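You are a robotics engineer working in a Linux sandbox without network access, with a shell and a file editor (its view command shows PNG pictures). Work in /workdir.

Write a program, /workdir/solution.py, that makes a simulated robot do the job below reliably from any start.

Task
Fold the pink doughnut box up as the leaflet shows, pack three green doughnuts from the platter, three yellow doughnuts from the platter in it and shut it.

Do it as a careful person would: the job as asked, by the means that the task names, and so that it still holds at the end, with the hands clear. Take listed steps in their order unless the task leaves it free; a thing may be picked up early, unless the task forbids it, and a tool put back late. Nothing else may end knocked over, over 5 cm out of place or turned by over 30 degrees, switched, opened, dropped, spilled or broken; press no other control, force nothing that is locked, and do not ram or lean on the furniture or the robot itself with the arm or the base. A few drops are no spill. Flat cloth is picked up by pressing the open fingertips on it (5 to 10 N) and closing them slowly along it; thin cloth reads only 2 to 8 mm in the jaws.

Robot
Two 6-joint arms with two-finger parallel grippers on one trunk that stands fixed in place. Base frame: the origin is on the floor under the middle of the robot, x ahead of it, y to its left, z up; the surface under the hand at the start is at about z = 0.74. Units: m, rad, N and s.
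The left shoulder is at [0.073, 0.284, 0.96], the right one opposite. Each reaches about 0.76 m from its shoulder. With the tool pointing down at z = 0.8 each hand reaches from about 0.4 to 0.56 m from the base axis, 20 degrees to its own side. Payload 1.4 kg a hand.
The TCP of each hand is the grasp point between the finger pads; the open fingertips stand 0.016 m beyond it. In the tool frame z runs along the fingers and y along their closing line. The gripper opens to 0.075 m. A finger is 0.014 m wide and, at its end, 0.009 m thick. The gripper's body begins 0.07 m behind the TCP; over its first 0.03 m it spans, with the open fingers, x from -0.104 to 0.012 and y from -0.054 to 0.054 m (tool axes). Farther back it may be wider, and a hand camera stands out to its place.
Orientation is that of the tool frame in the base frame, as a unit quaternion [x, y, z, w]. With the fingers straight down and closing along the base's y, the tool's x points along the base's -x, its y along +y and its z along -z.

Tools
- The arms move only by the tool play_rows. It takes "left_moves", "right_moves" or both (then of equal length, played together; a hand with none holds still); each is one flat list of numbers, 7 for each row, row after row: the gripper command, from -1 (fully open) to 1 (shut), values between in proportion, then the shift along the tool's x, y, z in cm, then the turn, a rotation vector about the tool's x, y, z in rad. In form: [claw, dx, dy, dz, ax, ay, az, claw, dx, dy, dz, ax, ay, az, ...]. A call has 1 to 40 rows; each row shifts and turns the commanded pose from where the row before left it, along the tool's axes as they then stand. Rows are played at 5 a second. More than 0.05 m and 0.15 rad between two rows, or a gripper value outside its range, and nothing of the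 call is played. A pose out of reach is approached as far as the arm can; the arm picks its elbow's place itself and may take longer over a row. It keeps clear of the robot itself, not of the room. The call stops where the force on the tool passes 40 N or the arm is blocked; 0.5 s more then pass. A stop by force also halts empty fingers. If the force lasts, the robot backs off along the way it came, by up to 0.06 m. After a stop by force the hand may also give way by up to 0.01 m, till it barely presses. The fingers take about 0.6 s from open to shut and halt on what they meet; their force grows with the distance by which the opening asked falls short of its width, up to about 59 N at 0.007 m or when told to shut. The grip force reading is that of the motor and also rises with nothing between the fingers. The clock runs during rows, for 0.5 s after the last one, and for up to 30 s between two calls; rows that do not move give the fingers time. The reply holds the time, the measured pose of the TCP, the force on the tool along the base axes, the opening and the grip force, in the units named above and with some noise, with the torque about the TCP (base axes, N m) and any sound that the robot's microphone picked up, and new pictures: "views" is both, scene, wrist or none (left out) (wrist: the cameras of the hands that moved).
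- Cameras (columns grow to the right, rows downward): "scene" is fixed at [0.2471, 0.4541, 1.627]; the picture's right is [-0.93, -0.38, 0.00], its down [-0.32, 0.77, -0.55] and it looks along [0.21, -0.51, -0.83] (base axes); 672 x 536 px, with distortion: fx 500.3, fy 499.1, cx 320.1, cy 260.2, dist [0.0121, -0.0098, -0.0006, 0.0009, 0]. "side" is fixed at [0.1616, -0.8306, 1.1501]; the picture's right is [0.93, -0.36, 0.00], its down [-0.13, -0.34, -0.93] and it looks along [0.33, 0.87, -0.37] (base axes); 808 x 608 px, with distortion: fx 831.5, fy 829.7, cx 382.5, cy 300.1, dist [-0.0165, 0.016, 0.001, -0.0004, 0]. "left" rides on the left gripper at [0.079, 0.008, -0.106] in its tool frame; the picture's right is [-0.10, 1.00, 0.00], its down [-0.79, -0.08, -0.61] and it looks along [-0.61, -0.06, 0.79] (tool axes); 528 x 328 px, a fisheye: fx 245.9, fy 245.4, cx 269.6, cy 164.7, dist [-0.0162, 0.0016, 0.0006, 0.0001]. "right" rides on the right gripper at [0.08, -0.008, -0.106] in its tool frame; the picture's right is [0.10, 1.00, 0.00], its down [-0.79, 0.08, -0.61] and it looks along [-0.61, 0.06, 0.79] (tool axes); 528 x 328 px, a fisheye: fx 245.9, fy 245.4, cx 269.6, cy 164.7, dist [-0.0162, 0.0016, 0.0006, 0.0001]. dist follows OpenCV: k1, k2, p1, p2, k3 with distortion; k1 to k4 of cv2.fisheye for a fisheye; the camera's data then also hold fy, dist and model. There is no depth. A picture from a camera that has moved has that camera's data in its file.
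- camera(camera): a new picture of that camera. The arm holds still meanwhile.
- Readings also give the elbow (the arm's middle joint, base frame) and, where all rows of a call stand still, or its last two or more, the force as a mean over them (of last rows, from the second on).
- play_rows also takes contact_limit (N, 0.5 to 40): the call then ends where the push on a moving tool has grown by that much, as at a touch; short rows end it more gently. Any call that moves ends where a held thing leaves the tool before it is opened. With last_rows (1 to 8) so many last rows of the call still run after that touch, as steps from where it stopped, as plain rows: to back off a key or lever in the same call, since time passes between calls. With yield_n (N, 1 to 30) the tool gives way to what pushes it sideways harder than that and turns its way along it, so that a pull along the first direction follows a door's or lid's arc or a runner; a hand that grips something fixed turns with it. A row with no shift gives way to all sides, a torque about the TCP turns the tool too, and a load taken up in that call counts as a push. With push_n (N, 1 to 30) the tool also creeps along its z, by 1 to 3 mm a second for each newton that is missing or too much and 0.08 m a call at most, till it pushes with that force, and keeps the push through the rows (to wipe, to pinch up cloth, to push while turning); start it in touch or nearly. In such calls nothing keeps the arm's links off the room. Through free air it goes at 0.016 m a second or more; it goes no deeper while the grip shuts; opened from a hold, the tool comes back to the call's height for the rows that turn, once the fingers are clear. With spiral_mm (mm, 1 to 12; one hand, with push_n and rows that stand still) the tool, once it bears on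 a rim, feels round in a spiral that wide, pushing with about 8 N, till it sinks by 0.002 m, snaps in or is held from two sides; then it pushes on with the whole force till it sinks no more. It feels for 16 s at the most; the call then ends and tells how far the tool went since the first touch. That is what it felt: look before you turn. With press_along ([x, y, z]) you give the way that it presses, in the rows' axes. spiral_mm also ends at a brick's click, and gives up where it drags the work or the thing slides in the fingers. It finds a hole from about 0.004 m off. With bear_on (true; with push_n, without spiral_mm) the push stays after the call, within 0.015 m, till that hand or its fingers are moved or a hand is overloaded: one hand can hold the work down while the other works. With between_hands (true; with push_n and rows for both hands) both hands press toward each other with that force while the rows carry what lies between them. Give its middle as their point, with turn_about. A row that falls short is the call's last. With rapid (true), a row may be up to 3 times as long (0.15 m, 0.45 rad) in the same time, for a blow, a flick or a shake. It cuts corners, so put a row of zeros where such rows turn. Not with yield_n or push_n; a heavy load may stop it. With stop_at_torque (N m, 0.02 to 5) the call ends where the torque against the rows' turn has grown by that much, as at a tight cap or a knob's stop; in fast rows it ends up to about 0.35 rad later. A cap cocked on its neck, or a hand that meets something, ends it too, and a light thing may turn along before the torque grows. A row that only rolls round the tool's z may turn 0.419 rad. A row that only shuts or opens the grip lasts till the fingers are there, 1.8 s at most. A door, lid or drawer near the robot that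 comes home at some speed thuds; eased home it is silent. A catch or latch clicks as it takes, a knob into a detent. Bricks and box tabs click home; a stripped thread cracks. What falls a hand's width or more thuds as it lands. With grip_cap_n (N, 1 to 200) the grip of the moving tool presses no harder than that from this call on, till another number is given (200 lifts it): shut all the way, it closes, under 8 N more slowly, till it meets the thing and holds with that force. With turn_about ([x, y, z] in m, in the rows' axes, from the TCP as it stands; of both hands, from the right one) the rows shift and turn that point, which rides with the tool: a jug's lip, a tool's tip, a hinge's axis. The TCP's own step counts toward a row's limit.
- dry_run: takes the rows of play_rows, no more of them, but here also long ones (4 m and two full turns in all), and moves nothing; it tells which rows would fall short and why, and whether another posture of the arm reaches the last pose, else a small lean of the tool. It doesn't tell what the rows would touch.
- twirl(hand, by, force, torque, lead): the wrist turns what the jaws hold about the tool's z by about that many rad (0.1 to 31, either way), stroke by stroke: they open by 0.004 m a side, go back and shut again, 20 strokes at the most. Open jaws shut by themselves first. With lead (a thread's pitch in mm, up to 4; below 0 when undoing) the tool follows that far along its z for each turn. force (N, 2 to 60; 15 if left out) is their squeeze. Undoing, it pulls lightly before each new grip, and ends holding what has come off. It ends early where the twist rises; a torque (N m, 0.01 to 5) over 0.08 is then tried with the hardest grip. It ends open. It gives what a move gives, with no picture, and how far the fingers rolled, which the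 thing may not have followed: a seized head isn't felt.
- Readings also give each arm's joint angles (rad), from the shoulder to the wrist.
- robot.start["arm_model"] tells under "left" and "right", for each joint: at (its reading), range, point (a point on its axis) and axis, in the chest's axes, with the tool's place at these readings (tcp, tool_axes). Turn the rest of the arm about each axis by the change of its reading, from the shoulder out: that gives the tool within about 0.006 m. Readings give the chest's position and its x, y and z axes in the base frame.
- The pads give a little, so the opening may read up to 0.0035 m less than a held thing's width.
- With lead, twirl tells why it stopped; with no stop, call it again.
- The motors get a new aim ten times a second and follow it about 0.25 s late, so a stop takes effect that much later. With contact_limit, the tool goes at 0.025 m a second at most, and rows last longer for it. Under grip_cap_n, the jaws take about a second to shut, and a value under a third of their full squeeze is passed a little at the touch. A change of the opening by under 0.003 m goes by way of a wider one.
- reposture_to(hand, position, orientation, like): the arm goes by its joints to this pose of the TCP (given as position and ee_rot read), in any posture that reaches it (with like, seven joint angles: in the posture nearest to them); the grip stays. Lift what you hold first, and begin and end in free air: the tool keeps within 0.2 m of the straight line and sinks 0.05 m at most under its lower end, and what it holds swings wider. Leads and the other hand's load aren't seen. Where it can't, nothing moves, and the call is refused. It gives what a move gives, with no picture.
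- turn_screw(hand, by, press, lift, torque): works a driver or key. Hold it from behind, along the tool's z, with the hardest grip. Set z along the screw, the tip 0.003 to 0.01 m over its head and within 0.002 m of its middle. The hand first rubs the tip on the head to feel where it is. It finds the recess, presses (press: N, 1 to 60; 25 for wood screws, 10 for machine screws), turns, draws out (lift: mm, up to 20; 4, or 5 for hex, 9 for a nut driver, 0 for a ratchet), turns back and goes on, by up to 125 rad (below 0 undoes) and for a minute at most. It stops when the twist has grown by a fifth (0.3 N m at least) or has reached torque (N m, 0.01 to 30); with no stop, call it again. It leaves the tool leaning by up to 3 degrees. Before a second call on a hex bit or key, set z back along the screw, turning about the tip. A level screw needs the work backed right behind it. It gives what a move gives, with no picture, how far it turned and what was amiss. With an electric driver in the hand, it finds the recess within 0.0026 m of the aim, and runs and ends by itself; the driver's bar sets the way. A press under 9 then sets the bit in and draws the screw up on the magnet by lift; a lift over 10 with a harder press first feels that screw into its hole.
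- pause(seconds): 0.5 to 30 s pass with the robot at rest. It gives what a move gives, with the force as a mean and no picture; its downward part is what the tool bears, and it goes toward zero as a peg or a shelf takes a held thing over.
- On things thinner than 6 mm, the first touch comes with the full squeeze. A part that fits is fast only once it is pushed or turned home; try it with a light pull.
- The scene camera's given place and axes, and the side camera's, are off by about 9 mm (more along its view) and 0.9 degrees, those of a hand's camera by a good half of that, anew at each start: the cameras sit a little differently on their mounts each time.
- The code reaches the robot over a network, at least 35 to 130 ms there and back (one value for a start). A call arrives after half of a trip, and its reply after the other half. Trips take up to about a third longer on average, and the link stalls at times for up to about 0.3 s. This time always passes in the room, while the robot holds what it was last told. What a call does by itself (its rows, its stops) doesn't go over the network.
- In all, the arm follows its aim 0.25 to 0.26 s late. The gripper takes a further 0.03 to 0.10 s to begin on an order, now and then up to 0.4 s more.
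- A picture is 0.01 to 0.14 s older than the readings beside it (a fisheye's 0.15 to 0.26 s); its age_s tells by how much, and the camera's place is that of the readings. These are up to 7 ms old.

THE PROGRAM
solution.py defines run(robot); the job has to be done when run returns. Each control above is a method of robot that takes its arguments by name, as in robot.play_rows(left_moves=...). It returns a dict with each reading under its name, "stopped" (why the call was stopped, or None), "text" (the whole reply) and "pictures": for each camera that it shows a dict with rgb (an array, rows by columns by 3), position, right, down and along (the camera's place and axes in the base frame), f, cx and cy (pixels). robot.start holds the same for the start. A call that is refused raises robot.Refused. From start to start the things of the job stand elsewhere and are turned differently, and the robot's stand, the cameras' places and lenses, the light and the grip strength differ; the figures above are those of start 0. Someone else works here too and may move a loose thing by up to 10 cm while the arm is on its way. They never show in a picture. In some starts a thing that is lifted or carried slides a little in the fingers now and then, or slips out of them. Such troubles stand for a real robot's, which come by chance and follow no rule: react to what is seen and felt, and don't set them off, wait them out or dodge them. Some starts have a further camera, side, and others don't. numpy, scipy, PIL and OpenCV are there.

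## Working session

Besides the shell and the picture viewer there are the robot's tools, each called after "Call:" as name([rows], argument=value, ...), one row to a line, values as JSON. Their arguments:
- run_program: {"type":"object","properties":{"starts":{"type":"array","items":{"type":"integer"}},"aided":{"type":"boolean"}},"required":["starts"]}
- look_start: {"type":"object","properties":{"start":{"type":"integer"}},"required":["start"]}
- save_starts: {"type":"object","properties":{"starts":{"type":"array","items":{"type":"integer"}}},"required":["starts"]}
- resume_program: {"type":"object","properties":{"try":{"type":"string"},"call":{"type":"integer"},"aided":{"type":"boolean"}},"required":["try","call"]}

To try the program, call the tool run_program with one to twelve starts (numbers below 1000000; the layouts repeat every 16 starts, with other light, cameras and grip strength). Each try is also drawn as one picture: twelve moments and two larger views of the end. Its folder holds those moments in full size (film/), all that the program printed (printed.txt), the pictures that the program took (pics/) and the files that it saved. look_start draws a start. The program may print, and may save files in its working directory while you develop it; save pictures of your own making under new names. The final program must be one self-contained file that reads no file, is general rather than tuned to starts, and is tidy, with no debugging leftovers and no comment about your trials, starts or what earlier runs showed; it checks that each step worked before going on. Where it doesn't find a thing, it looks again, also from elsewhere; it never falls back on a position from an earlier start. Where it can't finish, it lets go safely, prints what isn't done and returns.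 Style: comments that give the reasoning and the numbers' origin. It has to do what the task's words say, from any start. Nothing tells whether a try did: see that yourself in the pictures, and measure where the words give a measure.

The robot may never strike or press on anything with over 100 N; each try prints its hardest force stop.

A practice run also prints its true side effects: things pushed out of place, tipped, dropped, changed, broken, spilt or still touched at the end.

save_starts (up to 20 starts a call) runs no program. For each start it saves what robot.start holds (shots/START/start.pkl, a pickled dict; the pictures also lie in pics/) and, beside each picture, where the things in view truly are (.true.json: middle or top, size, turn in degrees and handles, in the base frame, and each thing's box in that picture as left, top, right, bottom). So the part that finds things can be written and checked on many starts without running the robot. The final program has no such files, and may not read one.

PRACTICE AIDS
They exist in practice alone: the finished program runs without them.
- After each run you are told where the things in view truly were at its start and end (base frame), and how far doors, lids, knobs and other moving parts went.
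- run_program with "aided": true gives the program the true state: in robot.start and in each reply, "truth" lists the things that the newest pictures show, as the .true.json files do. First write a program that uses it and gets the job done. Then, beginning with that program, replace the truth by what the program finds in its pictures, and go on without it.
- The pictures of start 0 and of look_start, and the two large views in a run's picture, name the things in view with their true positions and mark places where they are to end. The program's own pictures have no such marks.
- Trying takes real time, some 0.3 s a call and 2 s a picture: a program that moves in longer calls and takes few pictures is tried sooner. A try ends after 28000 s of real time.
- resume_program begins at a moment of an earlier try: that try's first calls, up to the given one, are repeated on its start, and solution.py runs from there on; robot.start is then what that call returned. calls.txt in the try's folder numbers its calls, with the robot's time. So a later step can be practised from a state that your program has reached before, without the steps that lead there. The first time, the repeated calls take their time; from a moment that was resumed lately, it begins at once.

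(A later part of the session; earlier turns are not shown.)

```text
truly, at the start (base frame, m): pink doughnut box middle [0.395, 0.204, 0.741], turned 2.0 degrees; green doughnut middle [0.479, -0.09, 0.755], turned 1.0 degrees; pink doughnut box inside top [0.395, 0.206, 0.743], turned 2.0 degrees; green doughnut middle [0.385, -0.148, 0.755], turned -70.0 degrees; green doughnut middle [0.327, -0.054, 0.755], turned 77.0 degrees; yellow doughnut middle [0.309, -0.13, 0.755], turned 148.0 degrees; yellow doughnut middle [0.461, -0.166, 0.755], turned 72.0 degrees; yellow doughnut middle [0.403, -0.072, 0.755], turned -141.0 degrees; platter middle [0.394, -0.11, 0.746], turned -103.0 degrees; pink doughnut box left side middle [0.262, 0.2, 0.741], turned to 0.0 degrees (shut 90.0, open 0.0); pink doughnut box front wall middle [0.398, 0.098, 0.741], turned to -0.0 degrees (shut 90.0, open 0.0); pink doughnut box wall top middle [0.399, 0.07, 0.741], turned to -0.0 degrees (shut 90.0, open 0.0); pink doughnut box back wall middle [0.393, 0.31, 0.741], turned to -0.0 degrees (shut 90.0, open 0.0); pink doughnut box left front ear middle [0.265, 0.093, 0.741], turned to -0.0 degrees (shut 90.0, open 0.0); pink doughnut box left back ear middle [0.259, 0.306, 0.741], turned to 0.0 degrees (shut 90.0, open 0.0); pink doughnut box inner wall middle [0.4, 0.042, 0.741], turned to -0.0 degrees (shut 90.0, open 0.0)
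truly, at the end (base frame, m): pink doughnut box middle [0.372, 0.117, 0.741], turned -2.0 degrees; green doughnut middle [0.434, 0.155, 0.754], turned 92.0 degrees; pink doughnut box inside top [0.372, 0.119, 0.743], turned -2.0 degrees; green doughnut middle [0.307, 0.09, 0.754], turned 106.0 degrees; green doughnut middle [0.368, 0.153, 0.754], turned -174.0 degrees; yellow doughnut middle [0.308, 0.166, 0.754], turned 162.0 degrees; yellow doughnut middle [0.435, 0.092, 0.754], turned 161.0 degrees; yellow doughnut middle [0.375, 0.097, 0.754], turned 164.0 degrees; purple t-shirt middle [0.375, -0.473, 0.77]; washing basket middle [0.37, -0.465, 0.762], turned -90.0 degrees; pink doughnut box left back ear middle [0.293, 0.198, 0.766], turned to 89.8 degrees (shut 90.0, open 0.0); pink doughnut box back wall middle [0.374, 0.199, 0.766], turned to 90.3 degrees (shut 90.0, open 0.0); platter middle [0.394, -0.11, 0.746], turned -103.0 degrees; pink doughnut box right back ear middle [0.456, 0.193, 0.766], turned to 89.8 degrees (shut 90.0, open 0.0); pink doughnut box lid middle [0.372, 0.122, 0.787], turned to 92.1 degrees (shut 90.0, open 0.0); pink doughnut box left lid wing middle [0.267, 0.123, 0.768], turned to 87.9 degrees (shut 90.0, open 0.0)
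truly, parts that move: pink doughnut box left side turns from 90 (shut) to 0 (open) degrees: 0 at the start, 0 to 149.8 on the way, 88.7 at the end; pink doughnut box front wall turns from 90 (shut) to 0 (open) degrees: -0 at the start, -0 to 90.7 on the way, 89.5 at the end; pink doughnut box wall top turns from 90 (shut) to 0 (open) degrees: -0 at the start, -0 to 98 on the way, 80.7 at the end; pink doughnut box back wall turns from 90 (shut) to 0 (open) degrees: -0 at the start, -1.6 to 90.5 on the way, 90.3 at the end; pink doughnut box left front ear turns from 90 (shut) to 0 (open) degrees: -0 at the start, -35.2 to 144.5 on the way, 89.6 at the end; pink doughnut box left back ear turns from 90 (shut) to 0 (open) degrees: 0 at the start, -35.6 to 144 on the way, 89.8 at the end; pink doughnut box inner wall turns from 90 (shut) to 0 (open) degrees: -0 at the start, -0 to 109.1 on the way, 98.4 at the end; pink doughnut box left lid wing turns from 90 (shut) to 0 (open) degrees: 0 at the start, 0 to 144.2 on the way, 87.9 at the end
ALL DONE

start 168: the program ran to its end; ended at 1034 s after 250 calls; force stops 1, the hardest at 40 N; side effects: box green on the floor; box tray was pushed out of place; box green was dropped, not set down; picture: runs/090_start168/film.png
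truly, at the start (base frame, m): pink doughnut box middle [0.456, 0.35, 0.741], turned 4.0 degrees; green doughnut middle [0.322, 0.01, 0.755], turned 119.0 degrees; pink doughnut box inside top [0.456, 0.351, 0.743], turned 4.0 degrees; green doughnut middle [0.362, -0.141, 0.755], turned -165.0 degrees; green doughnut middle [0.417, -0.046, 0.755], turned 48.0 degrees; yellow doughnut middle [0.437, -0.121, 0.755], turned -94.0 degrees; yellow doughnut middle [0.397, 0.03, 0.755], turned -170.0 degrees; yellow doughnut middle [0.342, -0.066, 0.755], turned -23.0 degrees; purple t-shirt middle [0.425, -0.423, 0.77]; washing basket middle [0.42, -0.415, 0.762], turned -90.0 degrees; pink doughnut box left front ear middle [0.329, 0.234, 0.741], turned to -0.0 degrees (shut 90.0, open 0.0); pink doughnut box left side middle [0.323, 0.341, 0.741], turned to 0.0 degrees (shut 90.0, open 0.0); pink doughnut box inner wall middle [0.466, 0.188, 0.741], turned to -0.0 degrees (shut 90.0, open 0.0); pink doughnut box wall top middle [0.464, 0.216, 0.741], turned to -0.0 degrees (shut 90.0, open 0.0); pink doughnut box front wall middle [0.463, 0.243, 0.741], turned to -0.0 degrees (shut 90.0, open 0.0); platter middle [0.379, -0.056, 0.746], turned 15.0 degrees
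truly, at the end (base frame, m): pink doughnut box middle [0.341, 0.308, 0.741], turned 8.0 degrees; green doughnut middle [0.405, 0.293, 0.754], turned 105.0 degrees; pink doughnut box inside top [0.34, 0.31, 0.743], turned 8.0 degrees; green doughnut middle [0.449, 0.003, 0.764], turned -125.0 degrees; yellow doughnut middle [0.394, 0.348, 0.754], turned -27.0 degrees; yellow doughnut middle [0.28, 0.332, 0.754], turned 170.0 degrees; yellow doughnut middle [0.401, 0.031, 0.764], turned 22.0 degrees; pink doughnut box lid flap middle [0.304, 0.56, 0.858], turned to 71.9 degrees (shut 90.0, open 0.0); pink doughnut box lid middle [0.313, 0.499, 0.801], turned to 4.1 degrees (shut 90.0, open 0.0); pink doughnut box right lid wing middle [0.418, 0.508, 0.819], turned to 85.9 degrees (shut 90.0, open 0.0); pink doughnut box left lid wing middle [0.208, 0.477, 0.819], turned to 84.6 degrees (shut 90.0, open 0.0); pink doughnut box back wall middle [0.326, 0.411, 0.752], turned to 25.7 degrees (shut 90.0, open 0.0); pink doughnut box right back ear middle [0.41, 0.402, 0.767], turned to 81.5 degrees (shut 90.0, open 0.0); pink doughnut box left back ear middle [0.248, 0.376, 0.766], turned to 84.6 degrees (shut 90.0, open 0.0); purple t-shirt middle [0.425, -0.423, 0.77]; washing basket middle [0.42, -0.415, 0.762], turned -90.0 degrees
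truly, parts that move: pink doughnut box left front ear turns from 90 (shut) to 0 (open) degrees: -0 at the start, -31.3 to 138.6 on the way, 89.6 at the end; pink doughnut box left side turns from 90 (shut) to 0 (open) degrees: 0 at the start, 0 to 148.9 on the way, 89.5 at the end; pink doughnut box inner wall turns from 90 (shut) to 0 (open) degrees: -0 at the start, -0 to 108.9 on the way, 97.5 at the end; pink doughnut box wall top turns from 90 (shut) to 0 (open) degrees: -0 at the start, -0 to 97.6 on the way, 81.5 at the end; pink doughnut box front wall turns from 90 (shut) to 0 (open) degrees: -0 at the start, -0 to 91.5 on the way, 89.5 at the end; pink doughnut box left back ear turns from 90 (shut) to 0 (open) degrees: 0 at the start, -31.8 to 145.3 on the way, 84.6 at the end; pink doughnut box right front ear turns from 90 (shut) to 0 (open) degrees: -0 at the start, -40 to 137.3 on the way, 89.8 at the end; pink doughnut box right side turns from 90 (shut) to 0 (open) degrees: 0 at the start, 0 to 151.1 on the way, 88.7 at the end
FAILED 8 Failed('the box could not be made out')

start 169: the program ran to its end; ended at 1101 s after 266 calls; force stops 1, the hardest at 40 N; side effects: none; picture: runs/090_start169/film.png
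truly, at the start (base frame, m): pink doughnut box middle [0.399, 0.183, 0.741], turned 3.0 degrees; green doughnut middle [0.341, -0.255, 0.755], turned -73.0 degrees; pink doughnut box inside top [0.399, 0.184, 0.743], turned 3.0 degrees; green doughnut middle [0.288, -0.158, 0.755], turned 74.0 degrees; green doughnut middle [0.437, -0.201, 0.755], turned -2.0 degrees; yellow doughnut middle [0.266, -0.233, 0.755], turned 145.0 degrees; yellow doughnut middle [0.416, -0.276, 0.755], turned 69.0 degrees; yellow doughnut middle [0.363, -0.18, 0.755], turned -144.0 degrees; platter middle [0.352, -0.217, 0.746], turned -106.0 degrees; pink doughnut box left front ear middle [0.27, 0.069, 0.741], turned to -0.0 degrees (shut 90.0, open 0.0); pink doughnut box wall top middle [0.405, 0.049, 0.741], turned to -0.0 degrees (shut 90.0, open 0.0); pink doughnut box inner wall middle [0.406, 0.021, 0.741], turned to -0.0 degrees (shut 90.0, open 0.0); pink doughnut box front wall middle [0.404, 0.076, 0.741], turned to -0.0 degrees (shut 90.0, open 0.0); pink doughnut box left side middle [0.265, 0.176, 0.741], turned to 0.0 degrees (shut 90.0, open 0.0); pink doughnut box left back ear middle [0.26, 0.282, 0.741], turned to 0.0 degrees (shut 90.0, open 0.0); pink doughnut box right front ear middle [0.537, 0.081, 0.741], turned to -0.0 degrees (shut 90.0, open 0.0)
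truly, at the end (base frame, m): pink doughnut box middle [0.391, 0.132, 0.741], turned 1.0 degrees; green doughnut middle [0.329, 0.162, 0.754], turned -90.0 degrees; pink doughnut box inside top [0.391, 0.133, 0.743], turned 1.0 degrees; green doughnut middle [0.327, 0.097, 0.754], turned -150.0 degrees; green doughnut middle [0.384, 0.099, 0.754], turned 102.0 degrees; yellow doughnut middle [0.449, 0.172, 0.754], turned -52.0 degrees; yellow doughnut middle [0.454, 0.107, 0.754], turned 113.0 degrees; yellow doughnut middle [0.382, 0.172, 0.754], turned -122.0 degrees; platter middle [0.352, -0.218, 0.746], turned -106.0 degrees; purple t-shirt middle [0.375, -0.523, 0.77]; washing basket middle [0.37, -0.515, 0.762], turned -90.0 degrees; pink doughnut box left back ear middle [0.308, 0.209, 0.766], turned to 89.6 degrees (shut 90.0, open 0.0); pink doughnut box back wall middle [0.39, 0.213, 0.766], turned to 90.0 degrees (shut 90.0, open 0.0); pink doughnut box right back ear middle [0.472, 0.211, 0.766], turned to 89.6 degrees (shut 90.0, open 0.0); pink doughnut box left lid wing middle [0.286, 0.133, 0.768], turned to 87.9 degrees (shut 90.0, open 0.0); pink doughnut box left side middle [0.282, 0.13, 0.766], turned to 89.5 degrees (shut 90.0, open 0.0)
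truly, parts that move: pink doughnut box left front ear turns from 90 (shut) to 0 (open) degrees: -0 at the start, -30.7 to 145.7 on the way, 89.6 at the end; pink doughnut box wall top turns from 90 (shut) to 0 (open) degrees: -0 at the start, -0 to 98.3 on the way, 79.7 at the end; pink doughnut box inner wall turns from 90 (shut) to 0 (open) degrees: -0 at the start, -0 to 109 on the way, 99.3 at the end; pink doughnut box front wall turns from 90 (shut) to 0 (open) degrees: -0 at the start, -0 to 90.7 on the way, 89.5 at the end; pink doughnut box left side turns from 90 (shut) to 0 (open) degrees: 0 at the start, 0 to 148.8 on the way, 89.5 at the end; pink doughnut box left back ear turns from 90 (shut) to 0 (open) degrees: 0 at the start, -31.2 to 145.3 on the way, 89.6 at the end; pink doughnut box right front ear turns from 90 (shut) to 0 (open) degrees: -0 at the start, -42.2 to 136.7 on the way, 89.6 at the end; pink doughnut box left lid wing turns from 90 (shut) to 0 (open) degrees: 0 at the start, 0 to 144 on the way, 87.9 at the end
ALL DONE

start 170: the program ran to its end; ended at 1210 s after 309 calls; force stops 2, the hardest at 40 N; side effects: none; picture: runs/090_start170/film.png
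truly, at the start (base frame, m): pink doughnut box middle [0.44, 0.125, 0.741], turned 3.0 degrees; green doughnut middle [0.447, -0.273, 0.755], turned -73.0 degrees; pink doughnut box inside top [0.44, 0.127, 0.743], turned 3.0 degrees; green doughnut middle [0.393, -0.176, 0.755], turned 74.0 degrees; green doughnut middle [0.543, -0.218, 0.755], turned -2.0 degrees; yellow doughnut middle [0.372, -0.252, 0.755], turned 145.0 degrees; yellow doughnut middle [0.468, -0.197, 0.755], turned -144.0 degrees; yellow doughnut middle [0.522, -0.294, 0.755], turned 69.0 degrees; pink doughnut box left front ear middle [0.313, 0.01, 0.741], turned to -0.0 degrees (shut 90.0, open 0.0); pink doughnut box left side middle [0.307, 0.118, 0.741], turned to 0.0 degrees (shut 90.0, open 0.0); purple t-shirt middle [0.425, -0.573, 0.77]; washing basket middle [0.42, -0.565, 0.762], turned -90.0 degrees; pink doughnut box left back ear middle [0.301, 0.223, 0.741], turned to 0.0 degrees (shut 90.0, open 0.0); pink doughnut box front wall middle [0.447, 0.019, 0.741], turned to -0.0 degrees (shut 90.0, open 0.0); pink doughnut box wall top middle [0.448, -0.009, 0.741], turned to -0.0 degrees (shut 90.0, open 0.0); pink doughnut box inner wall middle [0.45, -0.036, 0.741], turned to -0.0 degrees (shut 90.0, open 0.0)
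truly, at the end (base frame, m): pink doughnut box middle [0.381, 0.136, 0.741], turned -1.0 degrees; green doughnut middle [0.437, 0.17, 0.754], turned 164.0 degrees; pink doughnut box inside top [0.381, 0.138, 0.743], turned -1.0 degrees; green doughnut middle [0.318, 0.163, 0.754], turned 88.0 degrees; green doughnut middle [0.377, 0.171, 0.754], turned -157.0 degrees; yellow doughnut middle [0.443, 0.107, 0.754], turned -170.0 degrees; yellow doughnut middle [0.314, 0.101, 0.754], turned 96.0 degrees; yellow doughnut middle [0.388, 0.109, 0.754], turned 85.0 degrees; platter middle [0.459, -0.236, 0.746], turned -105.0 degrees; purple t-shirt middle [0.425, -0.573, 0.77]; pink doughnut box left back ear middle [0.3, 0.215, 0.766], turned to 89.6 degrees (shut 90.0, open 0.0); washing basket middle [0.42, -0.565, 0.762], turned -90.0 degrees; pink doughnut box back wall middle [0.381, 0.218, 0.766], turned to 89.9 degrees (shut 90.0, open 0.0); pink doughnut box right back ear middle [0.463, 0.213, 0.766], turned to 89.6 degrees (shut 90.0, open 0.0); pink doughnut box left lid wing middle [0.275, 0.14, 0.769], turned to 87.9 degrees (shut 90.0, open 0.0); pink doughnut box lid middle [0.381, 0.141, 0.788], turned to 92.3 degrees (shut 90.0, open 0.0)
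truly, parts that move: pink doughnut box left front ear turns from 90 (shut) to 0 (open) degrees: -0 at the start, -31 to 143.3 on the way, 89.6 at the end; pink doughnut box left side turns from 90 (shut) to 0 (open) degrees: 0 at the start, 0 to 148.9 on the way, 88.9 at the end; pink doughnut box left back ear turns from 90 (shut) to 0 (open) degrees: 0 at the start, -31.5 to 143.9 on the way, 89.6 at the end; pink doughnut box front wall turns from 90 (shut) to 0 (open) degrees: -0 at the start, -0 to 90.9 on the way, 89.5 at the end; pink doughnut box wall top turns from 90 (shut) to 0 (open) degrees: -0 at the start, -0 to 98.1 on the way, 80.2 at the end; pink doughnut box inner wall turns from 90 (shut) to 0 (open) degrees: -0 at the start, -0 to 110 on the way, 98.9 at the end; pink doughnut box left lid wing turns from 90 (shut) to 0 (open) degrees: 0 at the start, 0 to 143.4 on the way, 87.9 at the end; pink doughnut box lid turns from 90 (shut) to 0 (open) degrees: 0 at the start, -0.1 to 92.3 on the way, 92.3 at the end
ALL DONE

start 172: the program ran to its end; ended at 1110 s after 277 calls; force stops 1, the hardest at 40 N; side effects: none; picture: runs/090_start172/film.png
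truly, at the start (base frame, m): pink doughnut box middle [0.399, 0.234, 0.741], turned -7.0 degrees; green doughnut middle [0.421, -0.054, 0.755], turned 114.0 degrees; pink doughnut box inside top [0.399, 0.236, 0.743], turned -7.0 degrees; green doughnut middle [0.448, -0.207, 0.755], turned -170.0 degrees; green doughnut middle [0.511, -0.117, 0.755], turned 43.0 degrees; yellow doughnut middle [0.525, -0.193, 0.755], turned -99.0 degrees; yellow doughnut middle [0.435, -0.13, 0.755], turned -28.0 degrees; yellow doughnut middle [0.498, -0.04, 0.755], turned -175.0 degrees; pink doughnut box wall top middle [0.383, 0.101, 0.741], turned to -0.0 degrees (shut 90.0, open 0.0); pink doughnut box left front ear middle [0.254, 0.143, 0.741], turned to -0.0 degrees (shut 90.0, open 0.0); pink doughnut box inner wall middle [0.38, 0.074, 0.741], turned to -0.0 degrees (shut 90.0, open 0.0); pink doughnut box front wall middle [0.386, 0.129, 0.741], turned to -0.0 degrees (shut 90.0, open 0.0); platter middle [0.473, -0.124, 0.746], turned 10.0 degrees; pink doughnut box left side middle [0.266, 0.25, 0.741], turned to 0.0 degrees (shut 90.0, open 0.0); pink doughnut box right front ear middle [0.519, 0.112, 0.741], turned to -0.0 degrees (shut 90.0, open 0.0); pink doughnut box right side middle [0.531, 0.219, 0.741], turned to 0.0 degrees (shut 90.0, open 0.0)
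truly, at the end (base frame, m): pink doughnut box middle [0.375, 0.119, 0.741], turned -2.0 degrees; green doughnut middle [0.308, 0.154, 0.754], turned 34.0 degrees; pink doughnut box inside top [0.375, 0.12, 0.743], turned -2.0 degrees; green doughnut middle [0.324, 0.091, 0.754], turned 156.0 degrees; green doughnut middle [0.384, 0.098, 0.754], turned -169.0 degrees; yellow doughnut middle [0.439, 0.159, 0.754], turned -114.0 degrees; yellow doughnut middle [0.44, 0.097, 0.754], turned -68.0 degrees; yellow doughnut middle [0.376, 0.153, 0.754], turned 18.0 degrees; purple t-shirt middle [0.375, -0.473, 0.77]; washing basket middle [0.37, -0.465, 0.762], turned -90.0 degrees; pink doughnut box left back ear middle [0.295, 0.199, 0.766], turned to 89.6 degrees (shut 90.0, open 0.0); pink doughnut box back wall middle [0.377, 0.2, 0.766], turned to 89.8 degrees (shut 90.0, open 0.0); platter middle [0.473, -0.124, 0.746], turned 10.0 degrees; pink doughnut box right back ear middle [0.459, 0.195, 0.766], turned to 89.6 degrees (shut 90.0, open 0.0); pink doughnut box left lid wing middle [0.27, 0.124, 0.769], turned to 87.8 degrees (shut 90.0, open 0.0); pink doughnut box lid middle [0.375, 0.124, 0.788], turned to 92.3 degrees (shut 90.0, open 0.0)
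truly, parts that move: pink doughnut box wall top turns from 90 (shut) to 0 (open) degrees: -0 at the start, -0 to 97.3 on the way, 81.2 at the end; pink doughnut box left front ear turns from 90 (shut) to 0 (open) degrees: -0 at the start, -32.9 to 143.4 on the way, 89.6 at the end; pink doughnut box inner wall turns from 90 (shut) to 0 (open) degrees: -0 at the start, -0 to 108.2 on the way, 97.9 at the end; pink doughnut box front wall turns from 90 (shut) to 0 (open) degrees: -0 at the start, -0 to 90.8 on the way, 89.5 at the end; pink doughnut box left side turns from 90 (shut) to 0 (open) degrees: 0 at the start, 0 to 149.3 on the way, 88.7 at the end; pink doughnut box right front ear turns from 90 (shut) to 0 (open) degrees: -0 at the start, -41.2 to 137.6 on the way, 89.6 at the end; pink doughnut box right side turns from 90 (shut) to 0 (open) degrees: 0 at the start, 0 to 151.5 on the way, 89.1 at the end; pink doughnut box left back ear turns from 90 (shut) to 0 (open) degrees: 0 at the start, -33.4 to 145.1 on the way, 89.6 at the end
ALL DONE

start 173: the program ran to its end; ended at 1087 s after 269 calls; force stops 0; side effects: none; picture: runs/090_start173/film.png
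truly, at the start (base frame, m): pink doughnut box middle [0.398, 0.18, 0.741], turned 34.0 degrees; green doughnut middle [0.357, -0.176, 0.755], turned -53.0 degrees; pink doughnut box inside top [0.397, 0.182, 0.743], turned 34.0 degrees; green doughnut middle [0.274, -0.103, 0.755], turned 94.0 degrees; green doughnut middle [0.43, -0.093, 0.755], turned 18.0 degrees; yellow doughnut middle [0.352, -0.098, 0.755], turned -124.0 degrees; yellow doughnut middle [0.435, -0.171, 0.755], turned 89.0 degrees; yellow doughnut middle [0.279, -0.181, 0.755], turned 165.0 degrees; platter middle [0.355, -0.137, 0.746], turned -86.0 degrees; pink doughnut box left side middle [0.287, 0.106, 0.741], turned to 0.0 degrees (shut 90.0, open 0.0); pink doughnut box left front ear middle [0.347, 0.017, 0.741], turned to -0.0 degrees (shut 90.0, open 0.0); pink doughnut box left back ear middle [0.228, 0.194, 0.741], turned to 0.0 degrees (shut 90.0, open 0.0); pink doughnut box front wall middle [0.457, 0.092, 0.741], turned to -0.0 degrees (shut 90.0, open 0.0); pink doughnut box wall top middle [0.473, 0.069, 0.741], turned to -0.0 degrees (shut 90.0, open 0.0); pink doughnut box back wall middle [0.338, 0.268, 0.741], turned to -0.0 degrees (shut 90.0, open 0.0); pink doughnut box inner wall middle [0.488, 0.046, 0.741], turned to -0.0 degrees (shut 90.0, open 0.0)
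truly, at the end (base frame, m): pink doughnut box middle [0.389, 0.129, 0.741], turned -3.0 degrees; green doughnut middle [0.451, 0.161, 0.754], turned -58.0 degrees; pink doughnut box inside top [0.389, 0.131, 0.743], turned -3.0 degrees; green doughnut middle [0.388, 0.164, 0.754], turned -97.0 degrees; green doughnut middle [0.389, 0.095, 0.754], turned -11.0 degrees; yellow doughnut middle [0.317, 0.17, 0.754], turned 147.0 degrees; yellow doughnut middle [0.444, 0.099, 0.754], turned -20.0 degrees; yellow doughnut middle [0.329, 0.102, 0.754], turned 126.0 degrees; purple t-shirt middle [0.375, -0.523, 0.77]; washing basket middle [0.37, -0.515, 0.762], turned -90.0 degrees; platter middle [0.36, -0.144, 0.746], turned -85.0 degrees; pink doughnut box left back ear middle [0.311, 0.211, 0.766], turned to 89.6 degrees (shut 90.0, open 0.0); pink doughnut box back wall middle [0.393, 0.211, 0.766], turned to 89.8 degrees (shut 90.0, open 0.0); pink doughnut box right back ear middle [0.474, 0.204, 0.766], turned to 89.6 degrees (shut 90.0, open 0.0); pink doughnut box left lid wing middle [0.284, 0.137, 0.768], turned to 87.9 degrees (shut 90.0, open 0.0); pink doughnut box left side middle [0.28, 0.134, 0.766], turned to 89.6 degrees (shut 90.0, open 0.0)
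truly, parts that move: pink doughnut box left side turns from 90 (shut) to 0 (open) degrees: 0 at the start, 0 to 148.7 on the way, 89.6 at the end; pink doughnut box left front ear turns from 90 (shut) to 0 (open) degrees: -0 at the start, -30 to 144.2 on the way, 89.6 at the end; pink doughnut box left back ear turns from 90 (shut) to 0 (open) degrees: 0 at the start, -30.5 to 145.4 on the way, 89.6 at the end; pink doughnut box front wall turns from 90 (shut) to 0 (open) degrees: -0 at the start, -0 to 90.7 on the way, 89.5 at the end; pink doughnut box wall top turns from 90 (shut) to 0 (open) degrees: -0 at the start, -0 to 97.7 on the way, 82.5 at the end; pink doughnut box back wall turns from 90 (shut) to 0 (open) degrees: -0 at the start, -1.6 to 90.5 on the way, 89.8 at the end; pink doughnut box inner wall turns from 90 (shut) to 0 (open) degrees: -0 at the start, -0 to 108.4 on the way, 96.6 at the end; pink doughnut box lid turns from 90 (shut) to 0 (open) degrees: -0 at the start, -0.1 to 92.5 on the way, 92.5 at the end
ALL DONE
```

```bash
cd /workdir; ls runs | tail -20; wc -l src/*.py; sed -n '/DONE 3/,$p' runs/090_start192/log.txt | cut -c1-220 | head -220
```

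```text
087_start165
087_start166
087_start171
087_start175
087_start176
087_start191
088_start171
089_start171
090_start164
090_start167
090_start168
090_start169
090_start170
090_start172
090_start173
090_start179
090_start187
090_start192
090_start203
090_start208
  109 src/a_geom.py
  122 src/b_box.py
  279 src/c_view.py
  184 src/d_arm.py
   48 src/e_room.py
  248 src/f_rig.py
  227 src/g_flap.py
  330 src/h_tray.py
  157 src/i_pack.py
  161 src/j_job.py
   17 src/z_run.py
 1882 total
DONE 3 lift_front call 81 t396 cpu91
    look 82 0.86 off[9,4,0]
    look 85 0.81 off[3,5,-5]
  81 carry  at[367,192,2] fs=84 fs=88 fw=22
    look 88 0.68 off[2,7,-9]
  TXT 94 stopped in row 8 (right hand): the held thing left the tool; the 
  TXT 96 stopped in row 3 (right hand): the held thing left the tool; the 
  TXT 99 stopped in row 4 (right hand): the held thing left the tool; the 
  TXT 103 heard: click, click
  102 latch  at[365,195,-3]
    look 108 0.85 ffe83/90 nfe83/90
  85 roll  at[367,193,-11] wt=80 iw=99 fw=90 nfe=90 ffe=90
DONE 4 roll_front call 108 t470 cpu102
  108 carry  at[438,171,-9]
    look 113 0.90 off[6,6,-10]
    look 119 0.86 off[6,2,-10]
  112 twist nbe>84 at[430,173,-38] nbe=84 ns=90
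    look 121 0.60
    look 124 0.58
  120 carry  at[403,169,-5] fs=90
    look 125 0.77 off[3,6,-22]
    look 126 0.78 off[0,6,0]
  124 twist fbe>82 at[408,169,-1] fbe=80
DONE 5 fold_back_ears call 133 t593 cpu133
  133 carry  at[491,169,-6]
    look 138 0.87 off[8,5,-1]
  TXT 141 stopped in row 6 (left hand): the force on the tool passed its li
    141 pinch l[-122,217,6] e[0,0,0] F[0,0,0] w64.9 box[-9,-5,1]
    look 144 0.89 off[7,4,-2] dnw=4
  137 pinch nw>-0 at[493,171,4]
    look 146 0.86 off[7,5,0]
    look 152 0.87 off[8,1,3] dnw=2
  144 pinch nw>12 at[488,173,27] nw=10
  152 pinch nw>18 at[485,173,25] nw=17
    look 160 0.83 off[6,5,5]
    look 165 0.85 off[5,4,-15]
  159 fold nw>87 at[479,181,27] nw=87
    look 169 0.79 off[5,4,-1]
  165 carry  at[376,248,-12]
    look 170 0.81 off[8,5,4]
    look 176 0.98 off[8,7,-12] dfw=3
  169 pinch fw>14 at[379,251,-23] fw=12
    look 177 0.88 off[11,5,-8]
  TXT 179 stopped in row 13 (left hand): the held thing left the tool; the 
    181 no card sq0 l[109,223,20] e[3,3,-14] F[0,-1,-2] w0.1 box[-13,-7,42]
    look 184 0.91 off[11,6,-6] fw10/13 dfw=4
  176 fold fw>10 at[380,248,18]
    look 186 0.93 off[8,4,-8]
    look 192 0.98 off[8,7,-11] dfw=4
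  184 pinch fw>19 at[368,245,30] fw=19
    look 193 0.92 off[12,6,-3]
    look 198 0.82 off[10,8,5]
  192 fold fw>87 at[375,245,47] fw=86
    look 199 0.75 off[7,7,2]
    look 205 0.62 off[8,4,-4]
  198 pinch lf>2 at[374,251,38]
    look 206 0.77 off[8,6,-9]
    look 212 0.59 off[9,3,4]
  205 pinch lf>3 at[374,261,28] fw=83 lf=2
    look 213 0.74 off[9,5,0]
    look 219 0.64 off[9,4,-8] dlf=3
  212 pinch lf>13 at[376,266,16] fw=81 lf=12
    look 220 0.77 off[8,6,-10]
    223 no card sq21 l[-17,289,29] e[3,4,-6] F[-1,0,0] w7.3 box[-6,-22,-8] lf=52
    look 226 0.84 off[8,8,3] dlf=2
  219 fold lf>24 at[377,250,10] lf=24
    look 227 0.75 off[8,6,-2]
    look 232 0.77 off[8,6,2]
  226 fold lf>76 at[377,245,8] lf=75
DONE 6 crease_lid call 232 t949 cpu215
    look 233 0.48 off[4,5,-30]
    look 234 0.91 off[6,4,6]
  232 carry  at[372,138,1]
    look 243 0.78 off[6,5,-7]
    look 246 0.79 off[6,4,-15] bw18/15
  242 lift_back  at[376,143,-8] bw=15
    look 250 0.63 off[5,6,2] bw45/40
  246 raise_back  at[375,147,-9] bw=40
DONE 7 fold_back call 251 t1051 cpu236
  252 carry  at[419,91,-1] fbe=85 bw=39
    nuts 258 7 in true
    look 263 0.65 fbe79/86
    nuts 267 7 in g[66,39] true g[67,33,14]
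  256 pack_one  at[419,94,18]
    nuts 268 7 in g[66,39] true g[67,33,14]
    look 273 0.57
    nuts 277 7 in g[66,38] y[-62,35] true g[66,32,14] y[-62,29,14]
  267 pack_one  at[417,96,8]
    nuts 278 7 in g[66,38] y[-62,35] true g[66,32,14] y[-62,29,14]
    look 283 0.69 fbe79/85
    nuts 287 7 in g[74,31] y[-57,28] y[68,-28] true g[66,33,14] y[-62,29,14] y[61,-26,14]
  277 pack_one  at[414,102,-14]
    nuts 288 7 in g[74,31] y[-57,28] y[68,-28] true g[66,33,14] y[-62,29,14] y[61,-26,14]
    look 293 0.51 off[-7,2,-4]
    nuts 297 7 in g[-65,-30] y[-56,31] g[74,31] y[68,-28] true g[65,31,14] g[-72,-36,14] y[-63,29,14] y[60,-27,14]
  287 pack_one  at[415,95,-15]
    nuts 298 7 in g[-65,-30] y[-56,31] g[74,31] y[68,-28] true g[65,31,14] g[-72,-36,14] y[-63,29,14] y[60,-27,14]
    nuts 307 7 in g[0,33] g[65,35] y[60,-24] y[-63,33] g[-65,-30] true g[64,32,14] g[-71,-37,14] g[-2,30,14] y[-63,27,14] y[60,-26,14]
  297 pack_one  at[418,97,-28] bw=37
    nuts 308 7 in g[0,33] g[65,35] y[60,-24] y[-63,33] g[-65,-30] true g[64,32,14] g[-71,-37,14] g[-2,30,14] y[-63,27,14] y[60,-26,14]
    nuts 317 7 in g[-77,-38] g[63,31] g[-5,28] y[-6,-26] y[57,-27] y[-68,26] true g[65,32,14] g[-71,-37,14] g[-1,30,14] y[-62,28,14] y[61,-26,14] y[-3,-24,14]
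  307 pack_one  at[418,100,-25]
DONE 8 pack call 317 t1299 cpu307
    look 318 0.70 nbe76/84
  317 shut  at[415,94,-34]
    look 329 0.53 off[2,6,-5] bw90/46 lid64/20 nbe78/86 dlid=3
    look 329 0.75 off[3,7,-1] lid17/20 nw95/87 nbe79/86
  329 shut  at[415,77,-54]
    look 343 0.48 off[-1,4,28] bw91/46 lid87/21 nbe78/86 dlid=2
    look 343 0.71 nbe79/86
  343 carry  at[418,89,-21] nbe=86
    look 348 0.71 off[-3,6,-17]
  347 shut  at[413,91,-28]
    look 360 0.46 bw91/46 lid87/21 dlid=2
  360 carry  at[416,89,-17]
  364 shut  at[411,90,-19]
    look 377 0.50 bw91/46 lid87/21 dlid=2
FAILED 9 shutting the lid Failed('the lid does not stay shut') 
```

```bash
cd /workdir; cat src/j_job.py src/z_run.py
```

```text
# ----------------------------------------------------------------------------- the job
# The left arm does most of the folding. Its wrist and the robot's body leave each stroke only a narrow range of places,
# so the box is moved between them; the table's edge, the leaflet and the platter shift those places.

def prepare(rig):
    def attempt(_):
        views = rig.calibrate()
        rig.room = views and Room(views, rig.box)

    until(lambda: rig.room and rig.room.front, attempt, 3, "the flat box or the table's edge was not found")
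    survey(rig)
    middle = np.median([d.place for d in rig.doughnuts], axis=0)
    rig.room.add_platter(sorted(rig.doughnuts, key=lambda d: np.linalg.norm(d.place - middle))[:6])
    rig.park(rig.right)


def stand_up(rig, name, top, least, station=None, **more):
    """Fold a flap that lies flat, till it stands by itself at `least` degrees or more."""
    def attempt(_):
        if station is not None:
            carry(rig, station, 0.022)
        else:
            # The outer finger needs the table under it, the hand must keep clear of the robot's body,
            # and right of y = 0.08 the left arm does not reach.
            c = Crease(rig.box, name)
            dx = max(rig.room.front + 0.005 - c.point(0.069, 0)[0], 0.265 - c.point(0.026, 0)[0])
            shift = np.maximum((dx, 0.08 - rig.box.place[1], 0), 0)
            if shift.max() > 0.01 and strokes[-3:] != [slide] * 3:
                slide(rig, shift)
                return strokes.append(slide)
        # A finger gets under an edge at about 15 degrees; where it has just failed to, the edge must come up farther.
        if rig.box.angle[name] < (22 if strokes[-1] is fold else 13):
            pinch(rig, name, strokes.count(pinch))
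            strokes.append(pinch)
        else:
            fold(rig, name, top, **more)
            strokes.append(fold)

    strokes = [None]
    until(lambda: rig.box.angle[name] >= least, attempt, 24, f"the {name} does not stand")


def turn_in(rig, name, least, station, **more):
    def attempt(k):
        carry(rig, station)
        twist(rig, name, 146 + 2 * k, **more)

    until(lambda: rig.box.angle[name] >= least, attempt, 5, f"the {name} is not turned in")


def stations(room):
    """Where the box lies for each kind of stroke."""
    # The flat front reaches 0.19 m towards the platter, the half raised one 0.15 m.
    y, close = max(0.28, room.platter_y + 0.215), max(0.17, room.platter_y + 0.115)
    roll_y = max(0.19, room.platter_y + 0.14)
    # Work on the near side keeps clear of the robot's body from x = 0.392 on, and presses on the table 0.106 m from the middle.
    near = max(np.clip(room.back - 0.15, 0.392, 0.405), room.front + 0.125)
    # The whole front wall must bear on the table while it is rocked on, or the tray spins.
    outwards = max(0, room.front + 0.118 - 0.365)
    tilt = (0.365 + outwards, max(y + 0.01, 0.29 + 0.7 * outwards), 0)
    # A tray that overhangs the table's edge tips up at a finger's touch; farther out, it must come nearer to the right arm.
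    inboard = max(0, room.front + 0.105 - 0.37)
    return {"side": (min(0.405, room.back - 0.165), y, 0),
            "near front ear": (near, y, 0), "far front ear": tilt, "tilt": tilt,
            "roll": (0.37 - 1.5 * (roll_y - 0.19), roll_y, 0),
            "near back ear": (near, close, 0), "far back ear": (min(near, 0.405), close, 0),
            "near wing": (max(near, room.front + 0.18), close, 0), "far wing": (0.38, 0.25, 0),
            "back wall": (0.37, max(0.14, room.platter_y + 0.11), 0),
            "packing": (0.37 + inboard, max(0.14 - inboard, room.platter_y + 0.11), 0)}


def fold_sides(rig):
    at = stations(rig.room)
    # The near one first: later the wrist would hit the far one.
    stand_up(rig, "near side", 152, 83, via=at["side"], to=at["side"])
    stand_up(rig, "far side", 152, 83, at["side"], via=at["near front ear"], to=at["near front ear"])


def fold_front_ears(rig):
    for name in ("near front ear", "far front ear"):
        turn_in(rig, name, 72, stations(rig.room)[name])


def lift_front(rig):
    def attempt(_):
        carry(rig, stations(rig.room)["tilt"])
        tilt(rig)

    until(lambda: rig.box.angle["front wall"] > 18, attempt, 6, "the front wall is not raised")


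def roll_front(rig):
    def attempt(_):
        rig.park(rig.right)
        carry(rig, stations(rig.room)["roll"], by=None if rig.box.angle["wall top"] else "far side")
        roll(rig, clicks)
        if rig.clicks < clicks and rig.box.angle["front wall"] > 80:
            rig.park(rig.left)
            seat(rig)

    clicks = rig.clicks + 2
    until(lambda: rig.clicks >= clicks, attempt, 5, "the front wall's tabs have not clicked home")
    rig.park(rig.right)
    held = {**ROLLED, **dict.fromkeys(["near side", "far side", "near front ear", "far front ear"], 90)}
    rig.box, rig.locked = rig.box.copy(angles=held), set(held)


def fold_back_ears(rig):
    for name, prop in (("near back ear", 0.03), ("far back ear", -0.03)):
        turn_in(rig, name, 78, stations(rig.room)[name], prop=prop)
    rig.park(rig.right)


WING, FLAP = 145, 128


def crease_lid(rig):
    """Wings and flap can only be got at while the lid lies flat. Left at about 85 and 75 degrees, they still
    find their way in (a wing at 82 may land on its wall), and then press on the walls hard enough to keep the lid shut."""
    at = stations(rig.room)
    stand_up(rig, "near wing", WING, 82, at["near wing"])
    stand_up(rig, "far wing", WING, 82, at["far wing"])
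    stand_up(rig, "lid flap", FLAP, 68, at["far wing"], along=-0.02)


def fold_back(rig):
    def attempt(_):
        carry(rig, stations(rig.room)["back wall"], 0.02)
        rig.goto(rig.left, lift_steps(rig.box, 52)[0][0])
        free = pin(rig, rig.right, (-0.04, 0), 28, 0, 90)
        try:
            if rig.box.angle["back wall"] < 12:
                lift_back(rig)
            if rig.box.angle["back wall"] >= 12:
                raise_back(rig)
        finally:
            rig.move(rig.right, free)

    until(lambda: rig.box.angle["back wall"] > 33, attempt, 4, "the back wall is not raised")


def shut_lid(rig):
    def attempt(_):
        if rig.box.angle["back wall"] < 60:
            carry(rig, stations(rig.room)["packing"], 0.05)
        shut(rig)
        rig.park(rig.right)
        # Give the lid time to spring open, if it is going to.
        rig.take(rig.robot.pause(seconds=8))
        rig.look(rig.left, {"lid": (10, 95)}, instead={"back wall": 45, "lid": 20})

    until(lambda: rig.box.angle["back wall"] > 80 and rig.box.angle["lid"] > 86, attempt, 4, "the lid does not stay shut")


STEPS = (("finding the box and the doughnuts", prepare), ("folding the sides up", fold_sides),
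         ("turning the front ears in", fold_front_ears), ("raising the front wall", lift_front),
         ("rolling the front wall over the ears", roll_front), ("turning the back ears in", fold_back_ears),
         ("creasing the lid's wings and flap", crease_lid), ("raising the back wall", fold_back),
         ("packing the doughnuts", pack), ("shutting the lid", shut_lid))


def run(robot):
    rig = Rig(robot)
    for k, (_, step) in enumerate(STEPS):
        try:
            step(rig)
        except (Failed, robot.Refused) as trouble:
            print(f"Stopped: {trouble}. Not done: {', '.join(name for name, _ in STEPS[k:])}.")
            for arm in (rig.left, rig.right):
                if arm.tips()[2] < TABLE + 0.08:
                    rig.let_go(arm)
            break
    else:
        print("The box is folded, holds three green and three yellow doughnuts, and is shut.")
    rig.park(rig.right)
    rig.park(rig.left)
```

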